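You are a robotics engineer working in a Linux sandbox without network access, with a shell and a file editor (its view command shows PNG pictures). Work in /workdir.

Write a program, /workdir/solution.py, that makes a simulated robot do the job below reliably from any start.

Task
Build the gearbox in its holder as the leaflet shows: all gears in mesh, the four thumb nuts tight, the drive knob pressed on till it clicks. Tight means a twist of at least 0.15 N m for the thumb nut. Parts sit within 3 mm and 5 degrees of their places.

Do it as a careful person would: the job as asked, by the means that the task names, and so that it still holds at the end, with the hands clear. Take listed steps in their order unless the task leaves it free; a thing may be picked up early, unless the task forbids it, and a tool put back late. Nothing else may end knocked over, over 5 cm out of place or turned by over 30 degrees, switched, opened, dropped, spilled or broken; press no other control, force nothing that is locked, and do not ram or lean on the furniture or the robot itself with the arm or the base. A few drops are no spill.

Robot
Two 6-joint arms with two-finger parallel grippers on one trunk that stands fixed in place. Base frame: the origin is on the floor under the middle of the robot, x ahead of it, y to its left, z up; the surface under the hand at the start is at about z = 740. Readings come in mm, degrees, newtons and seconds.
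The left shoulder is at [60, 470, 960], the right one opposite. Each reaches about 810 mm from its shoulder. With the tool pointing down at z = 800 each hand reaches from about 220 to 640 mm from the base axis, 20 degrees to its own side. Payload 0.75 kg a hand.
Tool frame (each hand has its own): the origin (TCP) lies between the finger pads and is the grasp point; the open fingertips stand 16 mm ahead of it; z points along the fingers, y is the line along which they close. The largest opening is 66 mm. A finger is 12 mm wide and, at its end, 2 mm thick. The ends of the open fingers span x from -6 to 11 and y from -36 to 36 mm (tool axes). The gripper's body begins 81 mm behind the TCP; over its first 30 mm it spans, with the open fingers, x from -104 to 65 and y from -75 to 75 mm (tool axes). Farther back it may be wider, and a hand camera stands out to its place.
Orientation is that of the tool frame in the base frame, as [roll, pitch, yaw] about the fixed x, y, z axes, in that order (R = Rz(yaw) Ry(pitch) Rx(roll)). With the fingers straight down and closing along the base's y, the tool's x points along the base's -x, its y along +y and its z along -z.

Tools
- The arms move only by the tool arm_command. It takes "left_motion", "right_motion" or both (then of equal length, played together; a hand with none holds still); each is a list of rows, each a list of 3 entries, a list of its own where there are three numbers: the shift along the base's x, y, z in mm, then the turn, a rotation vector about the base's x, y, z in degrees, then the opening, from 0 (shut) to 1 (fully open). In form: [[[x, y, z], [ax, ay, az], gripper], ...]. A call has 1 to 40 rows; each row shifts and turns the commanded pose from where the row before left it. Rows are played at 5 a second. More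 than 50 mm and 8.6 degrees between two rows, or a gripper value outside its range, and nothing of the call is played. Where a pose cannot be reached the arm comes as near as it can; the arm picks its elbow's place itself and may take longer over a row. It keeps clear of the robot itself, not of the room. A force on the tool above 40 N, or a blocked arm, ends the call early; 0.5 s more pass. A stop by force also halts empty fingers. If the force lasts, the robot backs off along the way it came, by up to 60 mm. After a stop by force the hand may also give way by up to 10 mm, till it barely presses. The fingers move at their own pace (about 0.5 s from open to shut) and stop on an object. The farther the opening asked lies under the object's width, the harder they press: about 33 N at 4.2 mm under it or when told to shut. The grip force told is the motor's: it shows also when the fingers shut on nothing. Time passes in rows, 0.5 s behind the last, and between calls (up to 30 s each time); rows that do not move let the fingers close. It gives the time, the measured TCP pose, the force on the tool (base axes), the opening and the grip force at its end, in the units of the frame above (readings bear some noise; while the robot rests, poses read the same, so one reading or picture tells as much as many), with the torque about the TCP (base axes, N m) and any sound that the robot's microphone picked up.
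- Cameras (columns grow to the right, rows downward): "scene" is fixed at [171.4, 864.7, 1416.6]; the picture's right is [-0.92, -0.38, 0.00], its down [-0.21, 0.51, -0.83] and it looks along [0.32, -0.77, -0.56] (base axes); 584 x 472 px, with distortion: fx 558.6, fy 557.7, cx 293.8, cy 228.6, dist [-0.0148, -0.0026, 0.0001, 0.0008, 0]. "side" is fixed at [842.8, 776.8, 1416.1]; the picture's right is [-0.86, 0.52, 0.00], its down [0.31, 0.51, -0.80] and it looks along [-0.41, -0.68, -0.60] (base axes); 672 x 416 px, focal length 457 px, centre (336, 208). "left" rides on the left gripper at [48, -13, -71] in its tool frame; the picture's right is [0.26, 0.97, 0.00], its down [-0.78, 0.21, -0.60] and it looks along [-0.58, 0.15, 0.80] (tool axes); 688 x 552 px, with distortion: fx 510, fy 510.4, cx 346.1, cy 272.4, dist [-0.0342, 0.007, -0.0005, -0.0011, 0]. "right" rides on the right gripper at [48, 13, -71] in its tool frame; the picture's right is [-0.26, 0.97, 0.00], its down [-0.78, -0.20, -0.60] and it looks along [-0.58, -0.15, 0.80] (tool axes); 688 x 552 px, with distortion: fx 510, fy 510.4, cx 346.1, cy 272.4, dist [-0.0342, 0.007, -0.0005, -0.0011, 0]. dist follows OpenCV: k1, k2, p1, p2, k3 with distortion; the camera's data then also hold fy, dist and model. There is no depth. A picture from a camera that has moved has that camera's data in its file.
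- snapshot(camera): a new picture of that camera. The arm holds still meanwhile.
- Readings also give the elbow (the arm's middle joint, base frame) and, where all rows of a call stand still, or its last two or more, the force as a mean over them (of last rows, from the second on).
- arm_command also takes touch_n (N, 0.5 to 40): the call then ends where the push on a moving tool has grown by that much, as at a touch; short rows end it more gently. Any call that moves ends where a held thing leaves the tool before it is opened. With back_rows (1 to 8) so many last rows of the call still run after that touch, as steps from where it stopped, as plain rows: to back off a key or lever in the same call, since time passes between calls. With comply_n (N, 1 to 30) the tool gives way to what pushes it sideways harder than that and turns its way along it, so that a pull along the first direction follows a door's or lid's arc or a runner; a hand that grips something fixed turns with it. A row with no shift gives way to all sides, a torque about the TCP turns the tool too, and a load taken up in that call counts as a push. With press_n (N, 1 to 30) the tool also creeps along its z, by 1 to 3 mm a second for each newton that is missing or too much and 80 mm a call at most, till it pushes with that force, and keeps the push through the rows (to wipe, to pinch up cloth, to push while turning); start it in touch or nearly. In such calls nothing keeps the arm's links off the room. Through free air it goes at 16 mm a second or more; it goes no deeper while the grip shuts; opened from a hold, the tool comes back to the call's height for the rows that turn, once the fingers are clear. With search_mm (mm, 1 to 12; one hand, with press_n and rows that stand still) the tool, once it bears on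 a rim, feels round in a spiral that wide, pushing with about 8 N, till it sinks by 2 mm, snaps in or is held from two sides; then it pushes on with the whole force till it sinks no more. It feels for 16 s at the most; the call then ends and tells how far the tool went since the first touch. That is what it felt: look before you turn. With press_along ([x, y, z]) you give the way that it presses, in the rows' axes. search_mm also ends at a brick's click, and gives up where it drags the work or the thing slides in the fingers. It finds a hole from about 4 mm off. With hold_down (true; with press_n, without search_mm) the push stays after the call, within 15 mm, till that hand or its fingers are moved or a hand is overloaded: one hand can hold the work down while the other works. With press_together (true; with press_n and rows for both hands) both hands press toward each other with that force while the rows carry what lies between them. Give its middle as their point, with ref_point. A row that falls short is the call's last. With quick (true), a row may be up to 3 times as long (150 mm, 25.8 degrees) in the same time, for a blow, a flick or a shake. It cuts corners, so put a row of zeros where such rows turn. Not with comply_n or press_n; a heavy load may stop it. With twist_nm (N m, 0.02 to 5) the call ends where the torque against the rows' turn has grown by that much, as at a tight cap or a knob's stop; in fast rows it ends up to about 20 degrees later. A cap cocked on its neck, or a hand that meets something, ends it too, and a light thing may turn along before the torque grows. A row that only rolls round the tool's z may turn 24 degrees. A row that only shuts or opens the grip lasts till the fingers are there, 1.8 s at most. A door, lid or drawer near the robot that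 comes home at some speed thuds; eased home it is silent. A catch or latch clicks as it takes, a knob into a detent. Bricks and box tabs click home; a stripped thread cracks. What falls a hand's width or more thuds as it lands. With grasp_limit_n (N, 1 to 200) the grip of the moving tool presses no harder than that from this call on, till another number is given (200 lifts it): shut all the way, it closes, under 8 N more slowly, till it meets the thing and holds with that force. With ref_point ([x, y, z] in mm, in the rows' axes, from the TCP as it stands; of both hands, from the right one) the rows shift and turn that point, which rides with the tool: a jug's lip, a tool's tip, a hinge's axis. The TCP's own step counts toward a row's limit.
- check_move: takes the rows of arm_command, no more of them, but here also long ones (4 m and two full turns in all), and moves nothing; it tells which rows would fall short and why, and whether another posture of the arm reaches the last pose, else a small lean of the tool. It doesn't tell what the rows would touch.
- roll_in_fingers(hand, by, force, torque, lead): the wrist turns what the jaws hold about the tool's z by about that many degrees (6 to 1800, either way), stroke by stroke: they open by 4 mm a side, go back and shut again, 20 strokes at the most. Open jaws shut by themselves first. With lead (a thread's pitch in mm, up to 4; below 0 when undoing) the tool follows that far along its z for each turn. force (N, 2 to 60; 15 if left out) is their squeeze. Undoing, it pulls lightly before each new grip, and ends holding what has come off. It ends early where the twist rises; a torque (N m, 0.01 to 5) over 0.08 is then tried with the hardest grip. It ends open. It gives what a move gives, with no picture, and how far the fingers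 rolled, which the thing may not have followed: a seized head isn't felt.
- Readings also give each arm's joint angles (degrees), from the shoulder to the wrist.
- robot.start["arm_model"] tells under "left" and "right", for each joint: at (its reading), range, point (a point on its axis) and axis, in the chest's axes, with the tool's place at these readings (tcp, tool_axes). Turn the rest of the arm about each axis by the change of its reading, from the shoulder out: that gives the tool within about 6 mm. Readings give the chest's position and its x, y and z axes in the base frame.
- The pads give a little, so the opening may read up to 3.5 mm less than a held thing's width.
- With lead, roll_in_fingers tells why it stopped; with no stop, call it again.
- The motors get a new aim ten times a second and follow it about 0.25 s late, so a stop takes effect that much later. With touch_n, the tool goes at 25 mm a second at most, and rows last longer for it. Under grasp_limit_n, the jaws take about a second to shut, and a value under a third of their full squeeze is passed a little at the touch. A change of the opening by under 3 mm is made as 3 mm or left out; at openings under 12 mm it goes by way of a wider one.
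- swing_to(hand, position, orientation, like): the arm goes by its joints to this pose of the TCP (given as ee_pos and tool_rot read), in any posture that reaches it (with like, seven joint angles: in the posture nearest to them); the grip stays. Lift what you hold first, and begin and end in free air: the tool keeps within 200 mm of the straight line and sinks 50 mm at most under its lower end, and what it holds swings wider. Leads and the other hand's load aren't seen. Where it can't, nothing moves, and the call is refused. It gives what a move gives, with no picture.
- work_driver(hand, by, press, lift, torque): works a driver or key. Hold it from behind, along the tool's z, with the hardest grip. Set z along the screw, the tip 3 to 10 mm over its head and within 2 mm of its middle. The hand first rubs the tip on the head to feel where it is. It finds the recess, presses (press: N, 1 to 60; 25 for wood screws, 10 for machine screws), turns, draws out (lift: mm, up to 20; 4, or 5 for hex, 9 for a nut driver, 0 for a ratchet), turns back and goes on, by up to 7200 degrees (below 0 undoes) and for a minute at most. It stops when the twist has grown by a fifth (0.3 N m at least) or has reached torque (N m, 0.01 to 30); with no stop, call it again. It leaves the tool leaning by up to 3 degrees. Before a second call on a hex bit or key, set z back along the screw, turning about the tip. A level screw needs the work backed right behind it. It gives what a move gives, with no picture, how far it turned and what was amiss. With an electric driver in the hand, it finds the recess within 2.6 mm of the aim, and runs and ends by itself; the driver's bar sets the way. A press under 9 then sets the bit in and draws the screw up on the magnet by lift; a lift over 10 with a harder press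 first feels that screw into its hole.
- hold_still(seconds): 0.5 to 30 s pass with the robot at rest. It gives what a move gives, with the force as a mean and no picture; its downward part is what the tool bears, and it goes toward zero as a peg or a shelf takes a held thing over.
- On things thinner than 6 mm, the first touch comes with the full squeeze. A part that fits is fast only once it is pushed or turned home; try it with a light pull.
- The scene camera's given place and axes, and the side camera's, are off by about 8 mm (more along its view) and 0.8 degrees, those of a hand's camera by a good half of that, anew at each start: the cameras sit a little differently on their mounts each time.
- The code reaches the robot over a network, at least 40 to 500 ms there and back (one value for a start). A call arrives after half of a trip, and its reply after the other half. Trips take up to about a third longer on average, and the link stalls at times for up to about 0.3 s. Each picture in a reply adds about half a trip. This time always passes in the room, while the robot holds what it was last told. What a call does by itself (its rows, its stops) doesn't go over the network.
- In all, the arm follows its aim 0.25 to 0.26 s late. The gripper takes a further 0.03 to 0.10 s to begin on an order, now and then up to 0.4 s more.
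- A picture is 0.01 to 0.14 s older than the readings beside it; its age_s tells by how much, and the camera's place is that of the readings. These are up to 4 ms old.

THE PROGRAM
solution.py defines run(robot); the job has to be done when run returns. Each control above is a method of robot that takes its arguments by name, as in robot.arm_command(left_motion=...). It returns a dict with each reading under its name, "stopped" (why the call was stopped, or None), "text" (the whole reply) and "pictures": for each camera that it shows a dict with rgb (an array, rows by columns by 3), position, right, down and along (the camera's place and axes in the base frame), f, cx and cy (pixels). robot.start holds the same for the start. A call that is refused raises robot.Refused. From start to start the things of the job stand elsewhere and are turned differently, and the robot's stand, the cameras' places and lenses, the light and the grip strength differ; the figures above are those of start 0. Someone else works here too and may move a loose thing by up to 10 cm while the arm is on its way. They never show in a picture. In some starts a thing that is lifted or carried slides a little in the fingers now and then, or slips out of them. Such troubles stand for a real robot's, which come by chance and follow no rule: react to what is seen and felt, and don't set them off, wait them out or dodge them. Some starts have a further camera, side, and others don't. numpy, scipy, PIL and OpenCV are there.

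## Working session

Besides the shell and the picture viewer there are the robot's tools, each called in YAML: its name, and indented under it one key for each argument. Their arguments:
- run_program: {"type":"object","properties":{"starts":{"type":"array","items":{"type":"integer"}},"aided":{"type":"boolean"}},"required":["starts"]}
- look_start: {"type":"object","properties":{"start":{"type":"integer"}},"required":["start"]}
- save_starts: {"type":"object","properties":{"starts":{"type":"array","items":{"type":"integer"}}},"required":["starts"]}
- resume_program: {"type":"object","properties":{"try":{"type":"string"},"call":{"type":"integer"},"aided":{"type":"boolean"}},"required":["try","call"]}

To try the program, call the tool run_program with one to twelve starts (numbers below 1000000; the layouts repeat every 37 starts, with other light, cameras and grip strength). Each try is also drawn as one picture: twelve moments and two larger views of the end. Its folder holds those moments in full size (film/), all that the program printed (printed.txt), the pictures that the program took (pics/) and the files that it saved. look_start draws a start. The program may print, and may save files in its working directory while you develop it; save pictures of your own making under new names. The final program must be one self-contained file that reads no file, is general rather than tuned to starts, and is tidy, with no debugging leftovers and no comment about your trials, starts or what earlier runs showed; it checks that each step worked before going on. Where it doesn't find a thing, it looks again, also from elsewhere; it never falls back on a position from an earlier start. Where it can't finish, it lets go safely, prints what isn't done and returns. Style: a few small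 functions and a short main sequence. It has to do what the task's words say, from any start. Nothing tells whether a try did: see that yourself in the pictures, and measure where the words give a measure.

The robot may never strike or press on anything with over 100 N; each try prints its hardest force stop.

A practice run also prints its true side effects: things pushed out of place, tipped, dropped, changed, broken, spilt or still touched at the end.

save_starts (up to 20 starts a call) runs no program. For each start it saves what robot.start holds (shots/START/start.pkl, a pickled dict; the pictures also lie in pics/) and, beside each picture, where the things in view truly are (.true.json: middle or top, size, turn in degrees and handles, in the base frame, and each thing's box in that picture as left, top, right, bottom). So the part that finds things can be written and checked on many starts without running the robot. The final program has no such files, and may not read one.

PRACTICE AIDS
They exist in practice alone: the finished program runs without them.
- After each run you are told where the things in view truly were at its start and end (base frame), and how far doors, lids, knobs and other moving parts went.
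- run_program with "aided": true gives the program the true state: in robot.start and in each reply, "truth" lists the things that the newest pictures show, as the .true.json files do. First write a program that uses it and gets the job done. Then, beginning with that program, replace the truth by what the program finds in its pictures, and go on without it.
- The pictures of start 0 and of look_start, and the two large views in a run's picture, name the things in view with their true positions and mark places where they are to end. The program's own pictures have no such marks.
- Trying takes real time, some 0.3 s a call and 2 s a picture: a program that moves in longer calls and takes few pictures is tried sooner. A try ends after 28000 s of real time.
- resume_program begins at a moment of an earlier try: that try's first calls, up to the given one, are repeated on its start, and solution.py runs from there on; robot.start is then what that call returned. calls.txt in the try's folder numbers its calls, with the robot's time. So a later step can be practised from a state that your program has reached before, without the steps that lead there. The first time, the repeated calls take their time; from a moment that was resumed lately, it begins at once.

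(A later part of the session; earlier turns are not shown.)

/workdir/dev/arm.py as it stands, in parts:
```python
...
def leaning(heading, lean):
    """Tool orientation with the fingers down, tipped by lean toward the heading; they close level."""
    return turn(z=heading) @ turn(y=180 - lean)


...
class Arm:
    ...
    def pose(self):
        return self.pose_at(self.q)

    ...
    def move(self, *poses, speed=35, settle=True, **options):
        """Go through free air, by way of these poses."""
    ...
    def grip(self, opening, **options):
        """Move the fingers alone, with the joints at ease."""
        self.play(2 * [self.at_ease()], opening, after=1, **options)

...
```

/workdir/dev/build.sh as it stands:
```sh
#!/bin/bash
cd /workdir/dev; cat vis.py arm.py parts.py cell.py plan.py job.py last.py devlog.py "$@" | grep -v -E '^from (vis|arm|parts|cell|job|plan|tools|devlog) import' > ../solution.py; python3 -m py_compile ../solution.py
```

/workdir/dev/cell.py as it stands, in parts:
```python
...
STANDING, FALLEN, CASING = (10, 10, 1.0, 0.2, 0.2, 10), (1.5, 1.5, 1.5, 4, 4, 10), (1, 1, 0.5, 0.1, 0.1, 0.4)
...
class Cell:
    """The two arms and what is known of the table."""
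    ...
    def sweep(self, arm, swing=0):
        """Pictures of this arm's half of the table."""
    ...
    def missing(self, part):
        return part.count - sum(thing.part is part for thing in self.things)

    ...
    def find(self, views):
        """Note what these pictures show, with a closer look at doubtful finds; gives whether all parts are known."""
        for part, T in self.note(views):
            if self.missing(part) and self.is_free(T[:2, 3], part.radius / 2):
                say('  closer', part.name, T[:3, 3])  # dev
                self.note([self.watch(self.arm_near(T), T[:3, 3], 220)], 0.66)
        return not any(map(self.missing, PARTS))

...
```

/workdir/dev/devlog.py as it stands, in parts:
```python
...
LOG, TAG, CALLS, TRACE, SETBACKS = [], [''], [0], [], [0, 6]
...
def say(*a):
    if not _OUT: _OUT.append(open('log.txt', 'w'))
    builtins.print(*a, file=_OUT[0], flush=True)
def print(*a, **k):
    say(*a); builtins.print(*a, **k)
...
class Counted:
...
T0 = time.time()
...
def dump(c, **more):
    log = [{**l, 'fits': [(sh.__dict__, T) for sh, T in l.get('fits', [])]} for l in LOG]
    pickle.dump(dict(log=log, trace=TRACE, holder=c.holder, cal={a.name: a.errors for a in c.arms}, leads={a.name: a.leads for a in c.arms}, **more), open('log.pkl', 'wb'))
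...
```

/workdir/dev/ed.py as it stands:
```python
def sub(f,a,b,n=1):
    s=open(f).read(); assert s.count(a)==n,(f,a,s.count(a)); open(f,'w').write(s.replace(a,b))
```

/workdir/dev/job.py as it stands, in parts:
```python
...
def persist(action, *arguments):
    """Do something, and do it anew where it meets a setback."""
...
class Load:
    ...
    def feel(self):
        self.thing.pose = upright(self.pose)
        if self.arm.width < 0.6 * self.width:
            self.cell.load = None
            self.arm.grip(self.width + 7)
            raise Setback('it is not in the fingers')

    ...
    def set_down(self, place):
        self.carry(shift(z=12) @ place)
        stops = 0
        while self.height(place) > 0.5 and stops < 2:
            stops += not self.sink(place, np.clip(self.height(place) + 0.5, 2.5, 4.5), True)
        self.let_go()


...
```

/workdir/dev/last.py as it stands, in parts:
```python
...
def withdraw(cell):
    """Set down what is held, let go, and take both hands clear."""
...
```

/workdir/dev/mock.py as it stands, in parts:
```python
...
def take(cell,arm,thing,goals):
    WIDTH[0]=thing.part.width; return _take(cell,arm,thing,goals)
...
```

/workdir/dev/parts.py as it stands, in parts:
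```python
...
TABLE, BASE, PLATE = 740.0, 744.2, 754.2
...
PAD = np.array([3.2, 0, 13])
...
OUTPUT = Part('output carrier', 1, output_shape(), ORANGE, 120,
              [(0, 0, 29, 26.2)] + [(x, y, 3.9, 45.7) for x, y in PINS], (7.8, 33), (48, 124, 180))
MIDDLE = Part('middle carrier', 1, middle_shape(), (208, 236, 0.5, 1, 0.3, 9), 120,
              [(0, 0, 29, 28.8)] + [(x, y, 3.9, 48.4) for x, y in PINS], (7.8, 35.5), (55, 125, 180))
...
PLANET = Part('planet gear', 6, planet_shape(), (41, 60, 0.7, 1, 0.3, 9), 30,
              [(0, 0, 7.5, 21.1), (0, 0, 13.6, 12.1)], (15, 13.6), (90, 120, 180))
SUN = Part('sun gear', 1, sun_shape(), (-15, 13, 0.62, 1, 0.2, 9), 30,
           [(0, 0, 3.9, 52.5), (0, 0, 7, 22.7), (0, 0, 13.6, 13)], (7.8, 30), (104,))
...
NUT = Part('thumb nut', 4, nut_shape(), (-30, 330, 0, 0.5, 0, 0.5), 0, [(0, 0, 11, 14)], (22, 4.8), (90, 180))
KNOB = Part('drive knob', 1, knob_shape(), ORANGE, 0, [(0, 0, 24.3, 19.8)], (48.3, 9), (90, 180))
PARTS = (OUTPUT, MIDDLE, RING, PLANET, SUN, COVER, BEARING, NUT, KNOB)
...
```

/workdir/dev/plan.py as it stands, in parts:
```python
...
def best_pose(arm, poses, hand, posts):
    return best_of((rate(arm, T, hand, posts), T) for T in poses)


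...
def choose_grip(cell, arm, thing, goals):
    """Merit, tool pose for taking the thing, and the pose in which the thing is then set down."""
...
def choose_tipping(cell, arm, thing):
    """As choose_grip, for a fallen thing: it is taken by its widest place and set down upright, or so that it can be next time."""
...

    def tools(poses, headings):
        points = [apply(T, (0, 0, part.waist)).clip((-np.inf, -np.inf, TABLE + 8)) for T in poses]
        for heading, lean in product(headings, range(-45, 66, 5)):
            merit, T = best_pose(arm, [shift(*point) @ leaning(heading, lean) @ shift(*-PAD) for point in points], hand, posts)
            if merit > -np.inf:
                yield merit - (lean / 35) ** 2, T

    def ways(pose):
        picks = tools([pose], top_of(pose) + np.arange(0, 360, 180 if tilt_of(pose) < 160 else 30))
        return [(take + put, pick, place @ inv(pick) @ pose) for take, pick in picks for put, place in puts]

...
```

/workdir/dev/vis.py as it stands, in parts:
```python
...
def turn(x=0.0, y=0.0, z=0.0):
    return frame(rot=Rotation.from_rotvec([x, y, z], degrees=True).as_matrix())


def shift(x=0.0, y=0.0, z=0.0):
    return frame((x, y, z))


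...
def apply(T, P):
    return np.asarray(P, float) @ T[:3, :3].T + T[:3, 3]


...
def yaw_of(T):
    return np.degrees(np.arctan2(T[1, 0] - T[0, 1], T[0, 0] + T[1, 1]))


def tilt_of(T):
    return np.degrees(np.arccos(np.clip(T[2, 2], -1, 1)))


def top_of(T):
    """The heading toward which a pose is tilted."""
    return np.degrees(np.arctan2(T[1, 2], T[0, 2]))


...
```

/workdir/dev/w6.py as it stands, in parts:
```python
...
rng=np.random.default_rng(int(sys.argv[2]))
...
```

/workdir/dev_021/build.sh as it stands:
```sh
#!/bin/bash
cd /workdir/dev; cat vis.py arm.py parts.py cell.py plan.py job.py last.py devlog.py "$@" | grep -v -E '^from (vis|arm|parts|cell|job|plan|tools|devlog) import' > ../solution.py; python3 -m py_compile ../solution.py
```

```bash
cd /workdir/dev; cat > e33.py <<'EOF'
from ed import sub
sub('plan.py','''    def tools(poses, headings):
        points = [apply(T, (0, 0, part.waist)).clip((-np.inf, -np.inf, TABLE + 8)) for T in poses]
        for heading, lean in product(headings, range(-45, 66, 5)):
            merit, T = best_pose(arm, [shift(*point) @ leaning(heading, lean) @ shift(*-PAD) for point in points], hand, posts)
            if merit > -np.inf:
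                yield merit - (lean / 35) ** 2, T

    def ways(pose):
        picks = tools([pose], top_of(pose) + np.arange(0, 360, 180 if tilt_of(pose) < 160 else 30))
''','''    def tools(poses, headings, roll=0):
        grips = [shift(*apply(T, (0, 0, part.waist)).clip((-np.inf, -np.inf, TABLE + 8))) @ turn(*roll * T[:3, 2]) for T in poses]
        for heading, lean in product(headings, range(-45, 66, 5)):
            merit, T = best_pose(arm, [grip @ leaning(heading, lean) @ shift(*-PAD) for grip in grips], hand, posts)
            if merit > -np.inf:
                yield merit - (lean / 35) ** 2 - abs(roll) / 2, T

    def ways(pose):
        headings = top_of(pose) + np.arange(0, 360, 180 if tilt_of(pose) < 160 else 30)
        picks = list(tools([pose], headings)) or [pick for roll in (-20, 20) for pick in tools([pose], headings, roll)]
''')
EOF
python3 e33.py; cat > exp20.py <<'EOF'


def find_all(cell):
    any(cell.find(cell.sweep(arm, 0)) for arm in cell.arms)


def run(robot):
    """let parts fall from a lift and set them upright again"""
    robot = Counted(robot); cell = Cell(robot); rng = np.random.default_rng(int(abs(robot.start['left_ee_pos'][1] * 10)) + 1); SETBACKS[1] = 99
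    try:
        persist(survey, cell)
        for part in rng.permutation(np.array([OUTPUT, MIDDLE, SUN, PLANET, NUT, KNOB], object)):
            if time.time() - T0 > 2100: break
            things = [t for t in cell.things if t.part is part]
            if not things: continue
            thing = things[rng.integers(len(things))]
            try:
                goals = [shift(*thing.pose[:2, 3], TABLE) @ turn(z=yaw_of(thing.pose))]
                merit, arm = max(((choose_grip(cell, arm, thing, goals)[0], arm) for arm in cell.arms), key=lambda p: p[0])
                if merit < -25: continue
                load, goal = take(cell, arm, thing, goals)
                h = rng.choice([45, 70, 100]); lean = rng.uniform(5, 25)
                arm.move(shift(z=h - 30) @ arm.pose @ turn(y=lean), speed=25)
                say('== drop', part.name, load.pose[:3, 3], h, lean)
                arm.grip(part.width + 3); arm.grip(0); load.feel()
            except Setback as e:
                say('  ', e)
                with suppress(Setback): persist(put_away, cell)
            persist(seek, cell, arm, thing)
            for k in range(4):
                fallen = [t for t in cell.things if t.has_fallen and not hasattr(t, 'given_up')]
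                if cell.missing(part) or not fallen: break
                thing = fallen[0]; arm = max(cell.arms, key=lambda arm: choose_tipping(cell, arm, thing)[0])
                try:
                    load, goal = take(cell, arm, thing, [])
                    load.set_down(goal)
                except Setback as trouble:
                    print(f'{thing.part.name}: {trouble}')
                    persist(put_away, cell)
                persist(seek, cell, arm, thing)
            fallen = [t for t in cell.things if t.has_fallen and not hasattr(t, 'given_up')]
            print('== result', part.name, k, 'picks', 'MISSING' * bool(cell.missing(part)), 'STILL FALLEN' * bool(fallen))
            for t in fallen: t.given_up = True
            for p in PARTS: p.count -= cell.missing(p)
    except (Unfinished, Setback) as trouble:
        print(f'Not done: {trouble}.')
    finally:
        dump(cell)
    withdraw(cell)
EOF
./build.sh; (timeout 200 python3 w6.py 1 20 > o1.txt & (timeout 100 python3 mock.py 021_start3 3 2>&1 | tail -5; timeout 100 python3 sim.py "[0,3,15]" 2>&1 | tail -8) > o2.txt; wait); grep -E '^(22|2|15) ' o1.txt; cat o2.txt
```

```text
22 midd [655. 133.] t55 top -147 FAIL 1s
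2 sun  [570. 291.] t104 top -176 | l -24 lean 5/5 sw 24/43 -> t104 d75 path 0 | l -12 lean 60/-45 sw 44/102 -> t1 d9 path 1 6s
2 plan [606. 103.] t120 top 69 | l -33 lean 24/-15 sw -70/23 -> t90 d261 path 1 | l -10 lean 35/-45 sw 24/53 -> t10 d238 path 0 7s
15 outp [573. 142.] t124 top -130 | l -34 lean -44/35 sw -100/-30 -> t49 d273 path 1 | r -5 lean 35/-15 sw 32/14 -> t1 d136 path 0 6s
15 midd [682.  -1.] t125 top 26 FAIL 1s
drive knob: it lies badly in the fingers
The gearbox is built.
== end 1 setbacks; drive knob 1
0 [530.  50.] 27s pla->(535,-428) -3 r lean 0 q2 40 q4 -0 q5 53/64 | cov(647,-388) -10 r lean 35 q2 43 q4 25 q5 16/45
3 [480.  50.] 37s thu->(634,37) -14 l lean 40 q2 69 q4 -3 q5 31/24 | thu->(583,30) -17 CORNER l lean 35 q2 64 q4 -23 q5 38/30
```

```bash
cd /workdir/dev; ./build.sh exp20.py; tail -3 ../solution.py
```

```text
    finally:
        dump(cell)
    withdraw(cell)
```

run_program:
  starts: [0,2,5,7,10,13,17,20,22,26,30,33]

```text
start 0: the program crashed; ended at 145 s after 91 calls; force stops 0; side effects: none; picture: runs/027_start0/film.png
truly, at the start (base frame, mm): output carrier middle [517.0, 428.0, 763.0], turned 114.0 degrees; middle carrier middle [524.0, 273.0, 764.0], turned 29.0 degrees; sun gear middle [545.0, -71.0, 766.0], turned -147.0 degrees; ring gear middle [414.0, 352.0, 755.0], turned -90.0 degrees; planet gear middle [535.0, -428.0, 750.0], turned -25.0 degrees; planet gear middle [599.0, -173.0, 750.0], turned -41.0 degrees; planet gear middle [352.0, 66.0, 750.0], turned 163.0 degrees; ring gear middle [653.0, 385.0, 755.0], turned 166.0 degrees; planet gear middle [505.0, -281.0, 750.0], turned 76.0 degrees; planet gear middle [406.0, 45.0, 750.0], turned -159.0 degrees; planet gear middle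 [353.0, -17.0, 750.0], turned 97.0 degrees; gearbox cover middle [647.0, -388.0, 753.0], turned -33.0 degrees; ball bearing middle [343.0, -316.0, 759.0], turned -95.0 degrees; thumb nut middle [432.0, 127.0, 747.0], turned -91.0 degrees; thumb nut middle [406.0, 271.0, 747.0], turned 74.0 degrees; thumb nut middle [427.0, -81.0, 747.0], turned -84.0 degrees
truly, at the end (base frame, mm): output carrier middle [517.0, 428.0, 763.0], turned 114.0 degrees; middle carrier middle [524.0, 273.0, 764.0], turned 29.0 degrees; sun gear middle [545.0, -71.0, 766.0], turned -147.0 degrees; ring gear middle [414.0, 352.0, 755.0], turned -90.0 degrees; planet gear middle [535.0, -428.0, 750.0], turned -25.0 degrees; planet gear middle [599.0, -173.0, 750.0], turned -41.0 degrees; planet gear middle [352.0, 66.0, 750.0], turned 163.0 degrees; ring gear middle [653.0, 385.0, 755.0], turned 166.0 degrees; planet gear middle [505.0, -281.0, 750.0], turned 76.0 degrees; planet gear middle [406.0, 45.0, 750.0], turned -159.0 degrees; planet gear middle [353.0, -17.0, 750.0], turned 97.0 degrees; gearbox cover middle [647.0, -388.0, 753.0], turned -33.0 degrees; ball bearing middle [343.0, -316.0, 759.0], turned -95.0 degrees; thumb nut middle [432.0, 127.0, 747.0], turned -91.0 degrees; thumb nut middle [406.0, 271.0, 747.0], turned 74.0 degrees; thumb nut middle [427.0, -81.0, 747.0], turned -84.0 degrees
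Traceback (most recent call last):
  File "solution.py", line 2047, in run
    persist(survey, cell)
    ~~~~~~~^^^^^^^^^^^^^^
  File "solution.py", line 1364, in persist
    return action(*arguments)
  File "solution.py", line 1724, in survey
    if not cell.find(views):
           ~~~~~~~~~^^^^^^^
  File "solution.py", line 1119, in find
    for part, T in self.note(views):
                   ~~~~~~~~~^^^^^^^
  File "solution.py", line 1110, in note
    doubtful += [(part, T)] * (merit > 0)
                ~~~~~~~~~~~~^~~~~~~~~~~~~
TypeError: can't multiply sequence by non-int of type 'numpy.bool'

start 2: the program crashed; ended at 155 s after 91 calls; force stops 0; side effects: none; picture: runs/027_start2/film.png
truly, at the start (base frame, mm): output carrier middle [291.0, 203.0, 763.0], turned -96.0 degrees; middle carrier middle [400.0, 289.0, 764.0], turned 160.0 degrees; sun gear middle [598.0, 294.0, 766.0], turned -117.0 degrees; ring gear middle [415.0, 574.0, 755.0], turned 110.0 degrees; planet gear middle [579.0, 93.0, 750.0], turned 98.0 degrees; planet gear middle [329.0, -231.0, 750.0], turned 91.0 degrees; planet gear middle [259.0, -1.0, 750.0], turned 13.0 degrees; ring gear middle [455.0, 445.0, 755.0], turned -174.0 degrees; planet gear middle [314.0, -68.0, 750.0], turned -114.0 degrees; planet gear middle [351.0, -307.0, 750.0], turned -137.0 degrees; planet gear middle [558.0, -123.0, 750.0], turned -124.0 degrees; gearbox cover middle [470.0, -17.0, 753.0], turned -32.0 degrees; ball bearing middle [371.0, -145.0, 759.0], turned -100.0 degrees; thumb nut middle [321.0, 0.0, 747.0], turned -106.0 degrees; thumb nut middle [598.0, 201.0, 747.0], turned -162.0 degrees; thumb nut middle [375.0, 69.0, 747.0], turned 32.0 degrees
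truly, at the end (base frame, mm): output carrier middle [291.0, 203.0, 763.0], turned -96.0 degrees; middle carrier middle [400.0, 289.0, 764.0], turned 160.0 degrees; sun gear middle [598.0, 294.0, 766.0], turned -117.0 degrees; ring gear middle [415.0, 574.0, 755.0], turned 110.0 degrees; planet gear middle [579.0, 93.0, 750.0], turned 98.0 degrees; planet gear middle [329.0, -231.0, 750.0], turned 91.0 degrees; planet gear middle [259.0, -1.0, 750.0], turned 13.0 degrees; ring gear middle [455.0, 445.0, 755.0], turned -174.0 degrees; planet gear middle [314.0, -68.0, 750.0], turned -114.0 degrees; planet gear middle [351.0, -307.0, 750.0], turned -137.0 degrees; planet gear middle [558.0, -123.0, 750.0], turned -124.0 degrees; gearbox cover middle [470.0, -17.0, 753.0], turned -32.0 degrees; ball bearing middle [371.0, -145.0, 759.0], turned -100.0 degrees; thumb nut middle [321.0, 0.0, 747.0], turned -106.0 degrees; thumb nut middle [598.0, 201.0, 747.0], turned -162.0 degrees; thumb nut middle [375.0, 69.0, 747.0], turned 32.0 degrees
Traceback (most recent call last):
  File "solution.py", line 2047, in run
    persist(survey, cell)
    ~~~~~~~^^^^^^^^^^^^^^
  File "solution.py", line 1364, in persist
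    return action(*arguments)
  File "solution.py", line 1724, in survey
    if not cell.find(views):
           ~~~~~~~~~^^^^^^^
  File "solution.py", line 1119, in find
    for part, T in self.note(views):
                   ~~~~~~~~~^^^^^^^
  File "solution.py", line 1110, in note
    doubtful += [(part, T)] * (merit > 0)
                ~~~~~~~~~~~~^~~~~~~~~~~~~
TypeError: can't multiply sequence by non-int of type 'numpy.bool'

start 5: the program crashed; ended at 178 s after 91 calls; force stops 0; side effects: none; picture: runs/027_start5/film.png
truly, at the start (base frame, mm): output carrier middle [433.0, 257.0, 763.0], turned -59.0 degrees; middle carrier middle [323.0, 228.0, 764.0], turned -3.0 degrees; sun gear middle [478.0, 423.0, 766.0], turned -72.0 degrees; ring gear middle [317.0, 401.0, 755.0], turned -75.0 degrees; planet gear middle [329.0, 148.0, 750.0], turned 46.0 degrees; planet gear middle [389.0, -76.0, 750.0], turned 51.0 degrees; planet gear middle [344.0, 67.0, 750.0], turned 130.0 degrees; ring gear middle [591.0, 297.0, 755.0], turned 120.0 degrees; planet gear middle [576.0, -51.0, 750.0], turned 39.0 degrees; planet gear middle [310.0, -215.0, 750.0], turned 47.0 degrees; planet gear middle [336.0, -137.0, 750.0], turned 165.0 degrees; gearbox cover middle [520.0, -149.0, 753.0], turned -19.0 degrees; ball bearing middle [411.0, -375.0, 759.0], turned -110.0 degrees; thumb nut middle [490.0, 178.0, 747.0], turned 128.0 degrees; thumb nut middle [272.0, 160.0, 747.0], turned -113.0 degrees; thumb nut middle [361.0, -6.0, 747.0], turned -4.0 degrees
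truly, at the end (base frame, mm): output carrier middle [433.0, 257.0, 763.0], turned -59.0 degrees; middle carrier middle [323.0, 228.0, 764.0], turned -3.0 degrees; sun gear middle [478.0, 423.0, 766.0], turned -72.0 degrees; ring gear middle [317.0, 401.0, 755.0], turned -75.0 degrees; planet gear middle [329.0, 148.0, 750.0], turned 46.0 degrees; planet gear middle [389.0, -76.0, 750.0], turned 51.0 degrees; planet gear middle [344.0, 67.0, 750.0], turned 130.0 degrees; ring gear middle [591.0, 297.0, 755.0], turned 120.0 degrees; planet gear middle [576.0, -51.0, 750.0], turned 39.0 degrees; planet gear middle [310.0, -215.0, 750.0], turned 47.0 degrees; planet gear middle [336.0, -137.0, 750.0], turned 165.0 degrees; gearbox cover middle [520.0, -149.0, 753.0], turned -19.0 degrees; ball bearing middle [411.0, -375.0, 759.0], turned -110.0 degrees; thumb nut middle [490.0, 178.0, 747.0], turned 128.0 degrees; thumb nut middle [272.0, 160.0, 747.0], turned -113.0 degrees; thumb nut middle [361.0, -6.0, 747.0], turned -4.0 degrees
Traceback (most recent call last):
  File "solution.py", line 2047, in run
    persist(survey, cell)
    ~~~~~~~^^^^^^^^^^^^^^
  File "solution.py", line 1364, in persist
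    return action(*arguments)
  File "solution.py", line 1724, in survey
    if not cell.find(views):
           ~~~~~~~~~^^^^^^^
  File "solution.py", line 1119, in find
    for part, T in self.note(views):
                   ~~~~~~~~~^^^^^^^
  File "solution.py", line 1110, in note
    doubtful += [(part, T)] * (merit > 0)
                ~~~~~~~~~~~~^~~~~~~~~~~~~
TypeError: can't multiply sequence by non-int of type 'numpy.bool'

start 7: the program crashed; ended at 182 s after 91 calls; force stops 0; side effects: none; picture: runs/027_start7/film.png
truly, at the start (base frame, mm): output carrier middle [299.0, 286.0, 763.0], turned 106.0 degrees; middle carrier middle [495.0, 218.0, 764.0], turned -93.0 degrees; sun gear middle [411.0, 222.0, 766.0], turned -9.0 degrees; ring gear middle [329.0, 455.0, 755.0], turned -4.0 degrees; planet gear middle [547.0, 96.0, 750.0], turned 40.0 degrees; planet gear middle [325.0, -19.0, 750.0], turned -102.0 degrees; planet gear middle [275.0, -313.0, 750.0], turned -113.0 degrees; ring gear middle [488.0, 514.0, 755.0], turned 32.0 degrees; planet gear middle [379.0, -11.0, 750.0], turned 173.0 degrees; planet gear middle [286.0, 175.0, 750.0], turned -150.0 degrees; planet gear middle [298.0, -74.0, 750.0], turned -96.0 degrees; gearbox cover middle [402.0, -99.0, 753.0], turned 174.0 degrees; ball bearing middle [304.0, -171.0, 759.0], turned -108.0 degrees; thumb nut middle [471.0, -19.0, 747.0], turned 85.0 degrees; thumb nut middle [238.0, 19.0, 747.0], turned -113.0 degrees; thumb nut middle [213.0, 219.0, 747.0], turned 56.0 degrees
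truly, at the end (base frame, mm): output carrier middle [299.0, 286.0, 763.0], turned 106.0 degrees; middle carrier middle [495.0, 218.0, 764.0], turned -93.0 degrees; sun gear middle [411.0, 222.0, 766.0], turned -9.0 degrees; ring gear middle [329.0, 455.0, 755.0], turned -4.0 degrees; planet gear middle [547.0, 96.0, 750.0], turned 40.0 degrees; planet gear middle [325.0, -19.0, 750.0], turned -102.0 degrees; planet gear middle [275.0, -313.0, 750.0], turned -113.0 degrees; ring gear middle [488.0, 514.0, 755.0], turned 32.0 degrees; planet gear middle [379.0, -11.0, 750.0], turned 173.0 degrees; planet gear middle [286.0, 175.0, 750.0], turned -150.0 degrees; gearbox cover middle [402.0, -99.0, 753.0], turned 174.0 degrees; ball bearing middle [304.0, -171.0, 759.0], turned -108.0 degrees; thumb nut middle [471.0, -19.0, 747.0], turned 85.0 degrees; thumb nut middle [238.0, 19.0, 747.0], turned -113.0 degrees; thumb nut middle [213.0, 219.0, 747.0], turned 56.0 degrees; thumb nut middle [348.0, 214.0, 747.0], turned -46.0 degrees
Traceback (most recent call last):
  File "solution.py", line 2047, in run
    persist(survey, cell)
    ~~~~~~~^^^^^^^^^^^^^^
  File "solution.py", line 1364, in persist
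    return action(*arguments)
  File "solution.py", line 1724, in survey
    if not cell.find(views):
           ~~~~~~~~~^^^^^^^
  File "solution.py", line 1119, in find
    for part, T in self.note(views):
                   ~~~~~~~~~^^^^^^^
  File "solution.py", line 1110, in note
    doubtful += [(part, T)] * (merit > 0)
                ~~~~~~~~~~~~^~~~~~~~~~~~~
TypeError: can't multiply sequence by non-int of type 'numpy.bool'

start 10: the program crashed; ended at 166 s after 91 calls; force stops 0; side effects: none; picture: runs/027_start10/film.png
truly, at the start (base frame, mm): output carrier middle [402.0, 231.0, 763.0], turned 97.0 degrees; middle carrier middle [489.0, 211.0, 764.0], turned -108.0 degrees; sun gear middle [298.0, 288.0, 766.0], turned -96.0 degrees; ring gear middle [392.0, 378.0, 755.0], turned 31.0 degrees; planet gear middle [690.0, -216.0, 750.0], turned 171.0 degrees; planet gear middle [435.0, -393.0, 750.0], turned 154.0 degrees; planet gear middle [414.0, 59.0, 750.0], turned 166.0 degrees; ring gear middle [539.0, 451.0, 755.0], turned -48.0 degrees; planet gear middle [597.0, 270.0, 750.0], turned 16.0 degrees; planet gear middle [358.0, 85.0, 750.0], turned 46.0 degrees; planet gear middle [346.0, -166.0, 750.0], turned 33.0 degrees; gearbox cover middle [541.0, -98.0, 753.0], turned 56.0 degrees; ball bearing middle [359.0, -275.0, 759.0], turned -105.0 degrees; thumb nut middle [383.0, -116.0, 747.0], turned 110.0 degrees; thumb nut middle [393.0, -26.0, 747.0], turned 172.0 degrees; thumb nut middle [393.0, -195.0, 747.0], turned -14.0 degrees
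truly, at the end (base frame, mm): output carrier middle [402.0, 231.0, 763.0], turned 97.0 degrees; middle carrier middle [489.0, 211.0, 764.0], turned -108.0 degrees; sun gear middle [298.0, 288.0, 766.0], turned -96.0 degrees; ring gear middle [392.0, 378.0, 755.0], turned 31.0 degrees; planet gear middle [690.0, -216.0, 750.0], turned 171.0 degrees; planet gear middle [435.0, -393.0, 750.0], turned 154.0 degrees; planet gear middle [414.0, 59.0, 750.0], turned 166.0 degrees; ring gear middle [539.0, 451.0, 755.0], turned -48.0 degrees; planet gear middle [597.0, 270.0, 750.0], turned 16.0 degrees; planet gear middle [358.0, 85.0, 750.0], turned 46.0 degrees; planet gear middle [346.0, -166.0, 750.0], turned 33.0 degrees; gearbox cover middle [541.0, -98.0, 753.0], turned 56.0 degrees; ball bearing middle [359.0, -275.0, 759.0], turned -105.0 degrees; thumb nut middle [383.0, -116.0, 747.0], turned 110.0 degrees; thumb nut middle [393.0, -26.0, 747.0], turned 172.0 degrees; thumb nut middle [393.0, -195.0, 747.0], turned -14.0 degrees
Traceback (most recent call last):
  File "solution.py", line 2047, in run
    persist(survey, cell)
    ~~~~~~~^^^^^^^^^^^^^^
  File "solution.py", line 1364, in persist
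    return action(*arguments)
  File "solution.py", line 1724, in survey
    if not cell.find(views):
           ~~~~~~~~~^^^^^^^
  File "solution.py", line 1119, in find
    for part, T in self.note(views):
                   ~~~~~~~~~^^^^^^^
  File "solution.py", line 1110, in note
    doubtful += [(part, T)] * (merit > 0)
                ~~~~~~~~~~~~^~~~~~~~~~~~~
TypeError: can't multiply sequence by non-int of type 'numpy.bool'

start 13: the program crashed; ended at 140 s after 91 calls; force stops 0; side effects: none; picture: runs/027_start13/film.png
truly, at the start (base frame, mm): output carrier middle [433.0, 63.0, 763.0], turned -1.0 degrees; middle carrier middle [397.0, 408.0, 764.0], turned -178.0 degrees; sun gear middle [511.0, 424.0, 766.0], turned 90.0 degrees; ring gear middle [327.0, 501.0, 755.0], turned -95.0 degrees; planet gear middle [342.0, -22.0, 750.0], turned 32.0 degrees; planet gear middle [451.0, -19.0, 750.0], turned 162.0 degrees; planet gear middle [508.0, -114.0, 750.0], turned 99.0 degrees; ring gear middle [667.0, 446.0, 755.0], turned -81.0 degrees; planet gear middle [495.0, 249.0, 750.0], turned -164.0 degrees; planet gear middle [345.0, 98.0, 750.0], turned -100.0 degrees; planet gear middle [696.0, 123.0, 750.0], turned -63.0 degrees; gearbox cover middle [550.0, -7.0, 753.0], turned 41.0 degrees; ball bearing middle [419.0, -162.0, 759.0], turned -110.0 degrees; thumb nut middle [405.0, 183.0, 747.0], turned -48.0 degrees; thumb nut middle [436.0, 273.0, 747.0], turned 117.0 degrees; thumb nut middle [630.0, 325.0, 747.0], turned 147.0 degrees
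truly, at the end (base frame, mm): output carrier middle [433.0, 63.0, 763.0], turned -1.0 degrees; middle carrier middle [397.0, 408.0, 764.0], turned -178.0 degrees; sun gear middle [511.0, 424.0, 766.0], turned 90.0 degrees; ring gear middle [327.0, 501.0, 755.0], turned -95.0 degrees; planet gear middle [342.0, -22.0, 750.0], turned 32.0 degrees; planet gear middle [451.0, -19.0, 750.0], turned 162.0 degrees; planet gear middle [508.0, -114.0, 750.0], turned 99.0 degrees; ring gear middle [667.0, 446.0, 755.0], turned -81.0 degrees; planet gear middle [495.0, 249.0, 750.0], turned -164.0 degrees; planet gear middle [345.0, 98.0, 750.0], turned -100.0 degrees; planet gear middle [696.0, 123.0, 750.0], turned -63.0 degrees; gearbox cover middle [550.0, -7.0, 753.0], turned 41.0 degrees; ball bearing middle [419.0, -162.0, 759.0], turned -110.0 degrees; thumb nut middle [405.0, 183.0, 747.0], turned -48.0 degrees; thumb nut middle [436.0, 273.0, 747.0], turned 117.0 degrees; thumb nut middle [630.0, 325.0, 747.0], turned 147.0 degrees
Traceback (most recent call last):
  File "solution.py", line 2047, in run
    persist(survey, cell)
    ~~~~~~~^^^^^^^^^^^^^^
  File "solution.py", line 1364, in persist
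    return action(*arguments)
  File "solution.py", line 1724, in survey
    if not cell.find(views):
           ~~~~~~~~~^^^^^^^
  File "solution.py", line 1119, in find
    for part, T in self.note(views):
                   ~~~~~~~~~^^^^^^^
  File "solution.py", line 1110, in note
    doubtful += [(part, T)] * (merit > 0)
                ~~~~~~~~~~~~^~~~~~~~~~~~~
TypeError: can't multiply sequence by non-int of type 'numpy.bool'

start 17: the program crashed; ended at 170 s after 91 calls; force stops 0; side effects: none; picture: runs/027_start17/film.png
truly, at the start (base frame, mm): output carrier middle [361.0, 321.0, 763.0], turned -90.0 degrees; middle carrier middle [507.0, 332.0, 764.0], turned 22.0 degrees; sun gear middle [472.0, 37.0, 766.0], turned -149.0 degrees; ring gear middle [388.0, 419.0, 755.0], turned -171.0 degrees; planet gear middle [385.0, 82.0, 750.0], turned -103.0 degrees; planet gear middle [298.0, 68.0, 750.0], turned -2.0 degrees; planet gear middle [277.0, 163.0, 750.0], turned 126.0 degrees; ring gear middle [545.0, 534.0, 755.0], turned 171.0 degrees; planet gear middle [600.0, 113.0, 750.0], turned 77.0 degrees; planet gear middle [453.0, -271.0, 750.0], turned 63.0 degrees; planet gear middle [513.0, -256.0, 750.0], turned -11.0 degrees; gearbox cover middle [577.0, -2.0, 753.0], turned 43.0 degrees; ball bearing middle [299.0, -239.0, 759.0], turned -85.0 degrees; thumb nut middle [329.0, 183.0, 747.0], turned 74.0 degrees; thumb nut middle [381.0, 157.0, 747.0], turned 109.0 degrees; thumb nut middle [448.0, -28.0, 747.0], turned -67.0 degrees
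truly, at the end (base frame, mm): output carrier middle [361.0, 321.0, 763.0], turned -90.0 degrees; middle carrier middle [507.0, 332.0, 764.0], turned 22.0 degrees; sun gear middle [472.0, 37.0, 766.0], turned -149.0 degrees; ring gear middle [388.0, 419.0, 755.0], turned -171.0 degrees; planet gear middle [385.0, 82.0, 750.0], turned -103.0 degrees; planet gear middle [298.0, 68.0, 750.0], turned -2.0 degrees; planet gear middle [277.0, 163.0, 750.0], turned 126.0 degrees; ring gear middle [545.0, 534.0, 755.0], turned 171.0 degrees; planet gear middle [600.0, 113.0, 750.0], turned 77.0 degrees; planet gear middle [453.0, -271.0, 750.0], turned 63.0 degrees; planet gear middle [513.0, -256.0, 750.0], turned -11.0 degrees; gearbox cover middle [577.0, -2.0, 753.0], turned 43.0 degrees; ball bearing middle [299.0, -239.0, 759.0], turned -85.0 degrees; thumb nut middle [329.0, 183.0, 747.0], turned 74.0 degrees; thumb nut middle [381.0, 157.0, 747.0], turned 109.0 degrees; thumb nut middle [448.0, -28.0, 747.0], turned -67.0 degrees
Traceback (most recent call last):
  File "solution.py", line 2047, in run
    persist(survey, cell)
    ~~~~~~~^^^^^^^^^^^^^^
  File "solution.py", line 1364, in persist
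    return action(*arguments)
  File "solution.py", line 1724, in survey
    if not cell.find(views):
           ~~~~~~~~~^^^^^^^
  File "solution.py", line 1119, in find
    for part, T in self.note(views):
                   ~~~~~~~~~^^^^^^^
  File "solution.py", line 1110, in note
    doubtful += [(part, T)] * (merit > 0)
                ~~~~~~~~~~~~^~~~~~~~~~~~~
TypeError: can't multiply sequence by non-int of type 'numpy.bool'

start 20: the program crashed; ended at 146 s after 91 calls; force stops 0; side effects: none; picture: runs/027_start20/film.png
truly, at the start (base frame, mm): output carrier middle [441.0, 228.0, 763.0], turned 27.0 degrees; middle carrier middle [590.0, 276.0, 764.0], turned 64.0 degrees; sun gear middle [343.0, 14.0, 766.0], turned -107.0 degrees; ring gear middle [313.0, 320.0, 755.0], turned -46.0 degrees; planet gear middle [487.0, -128.0, 750.0], turned 43.0 degrees; planet gear middle [265.0, 174.0, 750.0], turned -31.0 degrees; planet gear middle [321.0, -168.0, 750.0], turned -151.0 degrees; ring gear middle [466.0, 330.0, 755.0], turned 89.0 degrees; planet gear middle [301.0, 63.0, 750.0], turned 174.0 degrees; planet gear middle [560.0, -344.0, 750.0], turned 176.0 degrees; planet gear middle [609.0, -60.0, 750.0], turned 129.0 degrees; gearbox cover middle [529.0, -232.0, 753.0], turned -89.0 degrees; ball bearing middle [336.0, -252.0, 759.0], turned -104.0 degrees; thumb nut middle [324.0, 114.0, 747.0], turned 97.0 degrees; thumb nut middle [603.0, 107.0, 747.0], turned 98.0 degrees; thumb nut middle [540.0, 183.0, 747.0], turned 14.0 degrees
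truly, at the end (base frame, mm): output carrier middle [441.0, 228.0, 763.0], turned 27.0 degrees; middle carrier middle [590.0, 276.0, 764.0], turned 64.0 degrees; sun gear middle [343.0, 14.0, 766.0], turned -107.0 degrees; ring gear middle [313.0, 320.0, 755.0], turned -46.0 degrees; planet gear middle [487.0, -128.0, 750.0], turned 43.0 degrees; planet gear middle [265.0, 174.0, 750.0], turned -31.0 degrees; planet gear middle [321.0, -168.0, 750.0], turned -151.0 degrees; ring gear middle [466.0, 330.0, 755.0], turned 89.0 degrees; planet gear middle [301.0, 63.0, 750.0], turned 174.0 degrees; planet gear middle [560.0, -344.0, 750.0], turned 176.0 degrees; planet gear middle [609.0, -60.0, 750.0], turned 129.0 degrees; gearbox cover middle [529.0, -232.0, 753.0], turned -89.0 degrees; ball bearing middle [336.0, -252.0, 759.0], turned -104.0 degrees; thumb nut middle [324.0, 114.0, 747.0], turned 97.0 degrees; thumb nut middle [603.0, 107.0, 747.0], turned 98.0 degrees; thumb nut middle [540.0, 183.0, 747.0], turned 14.0 degrees
Traceback (most recent call last):
  File "solution.py", line 2047, in run
    persist(survey, cell)
    ~~~~~~~^^^^^^^^^^^^^^
  File "solution.py", line 1364, in persist
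    return action(*arguments)
  File "solution.py", line 1724, in survey
    if not cell.find(views):
           ~~~~~~~~~^^^^^^^
  File "solution.py", line 1119, in find
    for part, T in self.note(views):
                   ~~~~~~~~~^^^^^^^
  File "solution.py", line 1110, in note
    doubtful += [(part, T)] * (merit > 0)
                ~~~~~~~~~~~~^~~~~~~~~~~~~
TypeError: can't multiply sequence by non-int of type 'numpy.bool'

start 22: the program crashed; ended at 161 s after 91 calls; force stops 0; side effects: none; picture: runs/027_start22/film.png
truly, at the start (base frame, mm): output carrier middle [405.0, 214.0, 763.0], turned -179.0 degrees; middle carrier middle [652.0, 170.0, 764.0], turned -173.0 degrees; sun gear middle [483.0, 229.0, 766.0], turned -3.0 degrees; ring gear middle [383.0, 432.0, 755.0], turned -84.0 degrees; planet gear middle [375.0, 116.0, 750.0], turned -53.0 degrees; planet gear middle [671.0, -68.0, 750.0], turned -27.0 degrees; planet gear middle [343.0, -217.0, 750.0], turned -63.0 degrees; ring gear middle [671.0, 392.0, 755.0], turned -114.0 degrees; planet gear middle [367.0, 57.0, 750.0], turned 60.0 degrees; planet gear middle [330.0, -53.0, 750.0], turned -23.0 degrees; planet gear middle [560.0, -309.0, 750.0], turned -5.0 degrees; gearbox cover middle [546.0, -121.0, 753.0], turned -75.0 degrees; ball bearing middle [389.0, -340.0, 759.0], turned -67.0 degrees; thumb nut middle [549.0, 330.0, 747.0], turned -105.0 degrees; thumb nut middle [619.0, -41.0, 747.0], turned -2.0 degrees; thumb nut middle [397.0, -127.0, 747.0], turned 81.0 degrees
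truly, at the end (base frame, mm): output carrier middle [405.0, 214.0, 763.0], turned -179.0 degrees; middle carrier middle [652.0, 170.0, 764.0], turned -173.0 degrees; sun gear middle [483.0, 229.0, 766.0], turned -3.0 degrees; ring gear middle [383.0, 432.0, 755.0], turned -84.0 degrees; planet gear middle [375.0, 116.0, 750.0], turned -53.0 degrees; planet gear middle [671.0, -68.0, 750.0], turned -27.0 degrees; planet gear middle [343.0, -217.0, 750.0], turned -63.0 degrees; ring gear middle [671.0, 392.0, 755.0], turned -114.0 degrees; planet gear middle [367.0, 57.0, 750.0], turned 60.0 degrees; planet gear middle [330.0, -53.0, 750.0], turned -23.0 degrees; planet gear middle [560.0, -309.0, 750.0], turned -5.0 degrees; gearbox cover middle [546.0, -121.0, 753.0], turned -75.0 degrees; ball bearing middle [389.0, -340.0, 759.0], turned -67.0 degrees; thumb nut middle [549.0, 330.0, 747.0], turned -105.0 degrees; thumb nut middle [619.0, -41.0, 747.0], turned -2.0 degrees; thumb nut middle [397.0, -127.0, 747.0], turned 81.0 degrees
Traceback (most recent call last):
  File "solution.py", line 2047, in run
    persist(survey, cell)
    ~~~~~~~^^^^^^^^^^^^^^
  File "solution.py", line 1364, in persist
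    return action(*arguments)
  File "solution.py", line 1724, in survey
    if not cell.find(views):
           ~~~~~~~~~^^^^^^^
  File "solution.py", line 1119, in find
    for part, T in self.note(views):
                   ~~~~~~~~~^^^^^^^
  File "solution.py", line 1110, in note
    doubtful += [(part, T)] * (merit > 0)
                ~~~~~~~~~~~~^~~~~~~~~~~~~
TypeError: can't multiply sequence by non-int of type 'numpy.bool'

start 26: the program crashed; ended at 156 s after 91 calls; force stops 0; side effects: none; picture: runs/027_start26/film.png
truly, at the start (base frame, mm): output carrier middle [355.0, 126.0, 763.0], turned -66.0 degrees; middle carrier middle [397.0, 30.0, 764.0], turned -157.0 degrees; sun gear middle [384.0, -44.0, 766.0], turned 86.0 degrees; ring gear middle [468.0, 207.0, 755.0], turned -153.0 degrees; planet gear middle [403.0, -360.0, 750.0], turned -112.0 degrees; planet gear middle [642.0, -270.0, 750.0], turned 98.0 degrees; planet gear middle [355.0, -140.0, 750.0], turned -180.0 degrees; ring gear middle [613.0, 287.0, 755.0], turned -78.0 degrees; planet gear middle [553.0, 102.0, 750.0], turned -127.0 degrees; planet gear middle [416.0, -257.0, 750.0], turned -166.0 degrees; planet gear middle [434.0, -200.0, 750.0], turned -1.0 degrees; gearbox cover middle [538.0, -220.0, 753.0], turned -26.0 degrees; ball bearing middle [351.0, -436.0, 759.0], turned -82.0 degrees; thumb nut middle [349.0, -184.0, 747.0], turned 174.0 degrees; thumb nut middle [322.0, 35.0, 747.0], turned 139.0 degrees; thumb nut middle [638.0, -126.0, 747.0], turned 117.0 degrees
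truly, at the end (base frame, mm): output carrier middle [355.0, 126.0, 763.0], turned -66.0 degrees; middle carrier middle [397.0, 30.0, 764.0], turned -157.0 degrees; sun gear middle [384.0, -44.0, 766.0], turned 86.0 degrees; ring gear middle [468.0, 207.0, 755.0], turned -153.0 degrees; planet gear middle [403.0, -360.0, 750.0], turned -112.0 degrees; planet gear middle [642.0, -270.0, 750.0], turned 98.0 degrees; planet gear middle [355.0, -140.0, 750.0], turned -180.0 degrees; ring gear middle [613.0, 287.0, 755.0], turned -78.0 degrees; planet gear middle [553.0, 102.0, 750.0], turned -127.0 degrees; planet gear middle [416.0, -257.0, 750.0], turned -166.0 degrees; planet gear middle [434.0, -200.0, 750.0], turned -1.0 degrees; gearbox cover middle [538.0, -220.0, 753.0], turned -26.0 degrees; ball bearing middle [351.0, -436.0, 759.0], turned -82.0 degrees; thumb nut middle [349.0, -184.0, 747.0], turned 174.0 degrees; thumb nut middle [322.0, 35.0, 747.0], turned 139.0 degrees; thumb nut middle [638.0, -126.0, 747.0], turned 117.0 degrees
Traceback (most recent call last):
  File "solution.py", line 2047, in run
    persist(survey, cell)
    ~~~~~~~^^^^^^^^^^^^^^
  File "solution.py", line 1364, in persist
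    return action(*arguments)
  File "solution.py", line 1724, in survey
    if not cell.find(views):
           ~~~~~~~~~^^^^^^^
  File "solution.py", line 1119, in find
    for part, T in self.note(views):
                   ~~~~~~~~~^^^^^^^
  File "solution.py", line 1110, in note
    doubtful += [(part, T)] * (merit > 0)
                ~~~~~~~~~~~~^~~~~~~~~~~~~
TypeError: can't multiply sequence by non-int of type 'numpy.bool'

start 30: the program crashed; ended at 147 s after 91 calls; force stops 0; side effects: none; picture: runs/027_start30/film.png
truly, at the start (base frame, mm): output carrier middle [302.0, 167.0, 763.0], turned -68.0 degrees; middle carrier middle [453.0, 182.0, 764.0], turned 156.0 degrees; sun gear middle [322.0, -90.0, 766.0], turned 120.0 degrees; ring gear middle [340.0, 352.0, 755.0], turned -72.0 degrees; planet gear middle [314.0, -154.0, 750.0], turned -61.0 degrees; planet gear middle [523.0, -213.0, 750.0], turned -163.0 degrees; planet gear middle [370.0, -318.0, 750.0], turned 37.0 degrees; ring gear middle [482.0, 303.0, 755.0], turned 159.0 degrees; planet gear middle [391.0, 5.0, 750.0], turned 84.0 degrees; planet gear middle [388.0, -240.0, 750.0], turned 104.0 degrees; planet gear middle [541.0, -438.0, 750.0], turned -139.0 degrees; gearbox cover middle [484.0, -125.0, 753.0], turned -11.0 degrees; ball bearing middle [306.0, -366.0, 759.0], turned -94.0 degrees; thumb nut middle [371.0, -51.0, 747.0], turned -93.0 degrees; thumb nut middle [606.0, 67.0, 747.0], turned -102.0 degrees; thumb nut middle [365.0, -185.0, 747.0], turned 132.0 degrees
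truly, at the end (base frame, mm): output carrier middle [302.0, 167.0, 763.0], turned -68.0 degrees; middle carrier middle [453.0, 182.0, 764.0], turned 156.0 degrees; sun gear middle [322.0, -90.0, 766.0], turned 120.0 degrees; ring gear middle [340.0, 352.0, 755.0], turned -72.0 degrees; planet gear middle [314.0, -154.0, 750.0], turned -61.0 degrees; planet gear middle [523.0, -213.0, 750.0], turned -163.0 degrees; planet gear middle [370.0, -318.0, 750.0], turned 37.0 degrees; ring gear middle [482.0, 303.0, 755.0], turned 159.0 degrees; planet gear middle [391.0, 5.0, 750.0], turned 84.0 degrees; planet gear middle [388.0, -240.0, 750.0], turned 104.0 degrees; planet gear middle [541.0, -438.0, 750.0], turned -139.0 degrees; gearbox cover middle [484.0, -125.0, 753.0], turned -11.0 degrees; ball bearing middle [306.0, -366.0, 759.0], turned -94.0 degrees; thumb nut middle [371.0, -51.0, 747.0], turned -93.0 degrees; thumb nut middle [606.0, 67.0, 747.0], turned -102.0 degrees; thumb nut middle [365.0, -185.0, 747.0], turned 132.0 degrees
Traceback (most recent call last):
  File "solution.py", line 2047, in run
    persist(survey, cell)
    ~~~~~~~^^^^^^^^^^^^^^
  File "solution.py", line 1364, in persist
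    return action(*arguments)
  File "solution.py", line 1724, in survey
    if not cell.find(views):
           ~~~~~~~~~^^^^^^^
  File "solution.py", line 1119, in find
    for part, T in self.note(views):
                   ~~~~~~~~~^^^^^^^
  File "solution.py", line 1110, in note
    doubtful += [(part, T)] * (merit > 0)
                ~~~~~~~~~~~~^~~~~~~~~~~~~
TypeError: can't multiply sequence by non-int of type 'numpy.bool'

start 33: the program crashed; ended at 183 s after 91 calls; force stops 0; side effects: none; picture: runs/027_start33/film.png
truly, at the start (base frame, mm): output carrier middle [350.0, 142.0, 763.0], turned -10.0 degrees; middle carrier middle [381.0, -117.0, 764.0], turned 164.0 degrees; sun gear middle [601.0, -61.0, 766.0], turned -118.0 degrees; ring gear middle [314.0, 276.0, 755.0], turned -5.0 degrees; planet gear middle [393.0, -446.0, 750.0], turned -85.0 degrees; planet gear middle [336.0, -227.0, 750.0], turned -152.0 degrees; planet gear middle [356.0, -400.0, 750.0], turned 73.0 degrees; ring gear middle [514.0, 304.0, 755.0], turned 63.0 degrees; planet gear middle [598.0, 41.0, 750.0], turned 24.0 degrees; planet gear middle [608.0, -373.0, 750.0], turned 38.0 degrees; planet gear middle [259.0, -340.0, 750.0], turned -177.0 degrees; gearbox cover middle [507.0, -270.0, 753.0], turned 90.0 degrees; ball bearing middle [347.0, -312.0, 759.0], turned -81.0 degrees; thumb nut middle [417.0, -244.0, 747.0], turned 109.0 degrees; thumb nut middle [370.0, 79.0, 747.0], turned 101.0 degrees; thumb nut middle [412.0, 65.0, 747.0], turned -97.0 degrees
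truly, at the end (base frame, mm): output carrier middle [350.0, 142.0, 763.0], turned -10.0 degrees; middle carrier middle [381.0, -117.0, 764.0], turned 164.0 degrees; sun gear middle [601.0, -61.0, 766.0], turned -118.0 degrees; ring gear middle [314.0, 276.0, 755.0], turned -5.0 degrees; planet gear middle [393.0, -446.0, 750.0], turned -85.0 degrees; planet gear middle [336.0, -227.0, 750.0], turned -152.0 degrees; planet gear middle [356.0, -400.0, 750.0], turned 73.0 degrees; ring gear middle [514.0, 304.0, 755.0], turned 63.0 degrees; planet gear middle [598.0, 41.0, 750.0], turned 24.0 degrees; planet gear middle [608.0, -373.0, 750.0], turned 38.0 degrees; planet gear middle [259.0, -340.0, 750.0], turned -177.0 degrees; gearbox cover middle [507.0, -270.0, 753.0], turned 90.0 degrees; ball bearing middle [347.0, -312.0, 759.0], turned -81.0 degrees; thumb nut middle [417.0, -244.0, 747.0], turned 109.0 degrees; thumb nut middle [370.0, 79.0, 747.0], turned 101.0 degrees; thumb nut middle [412.0, 65.0, 747.0], turned -97.0 degrees
Traceback (most recent call last):
  File "solution.py", line 2047, in run
    persist(survey, cell)
    ~~~~~~~^^^^^^^^^^^^^^
  File "solution.py", line 1364, in persist
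    return action(*arguments)
  File "solution.py", line 1724, in survey
    if not cell.find(views):
           ~~~~~~~~~^^^^^^^
  File "solution.py", line 1119, in find
    for part, T in self.note(views):
                   ~~~~~~~~~^^^^^^^
  File "solution.py", line 1110, in note
    doubtful += [(part, T)] * (merit > 0)
                ~~~~~~~~~~~~^~~~~~~~~~~~~
TypeError: can't multiply sequence by non-int of type 'numpy.bool'
```

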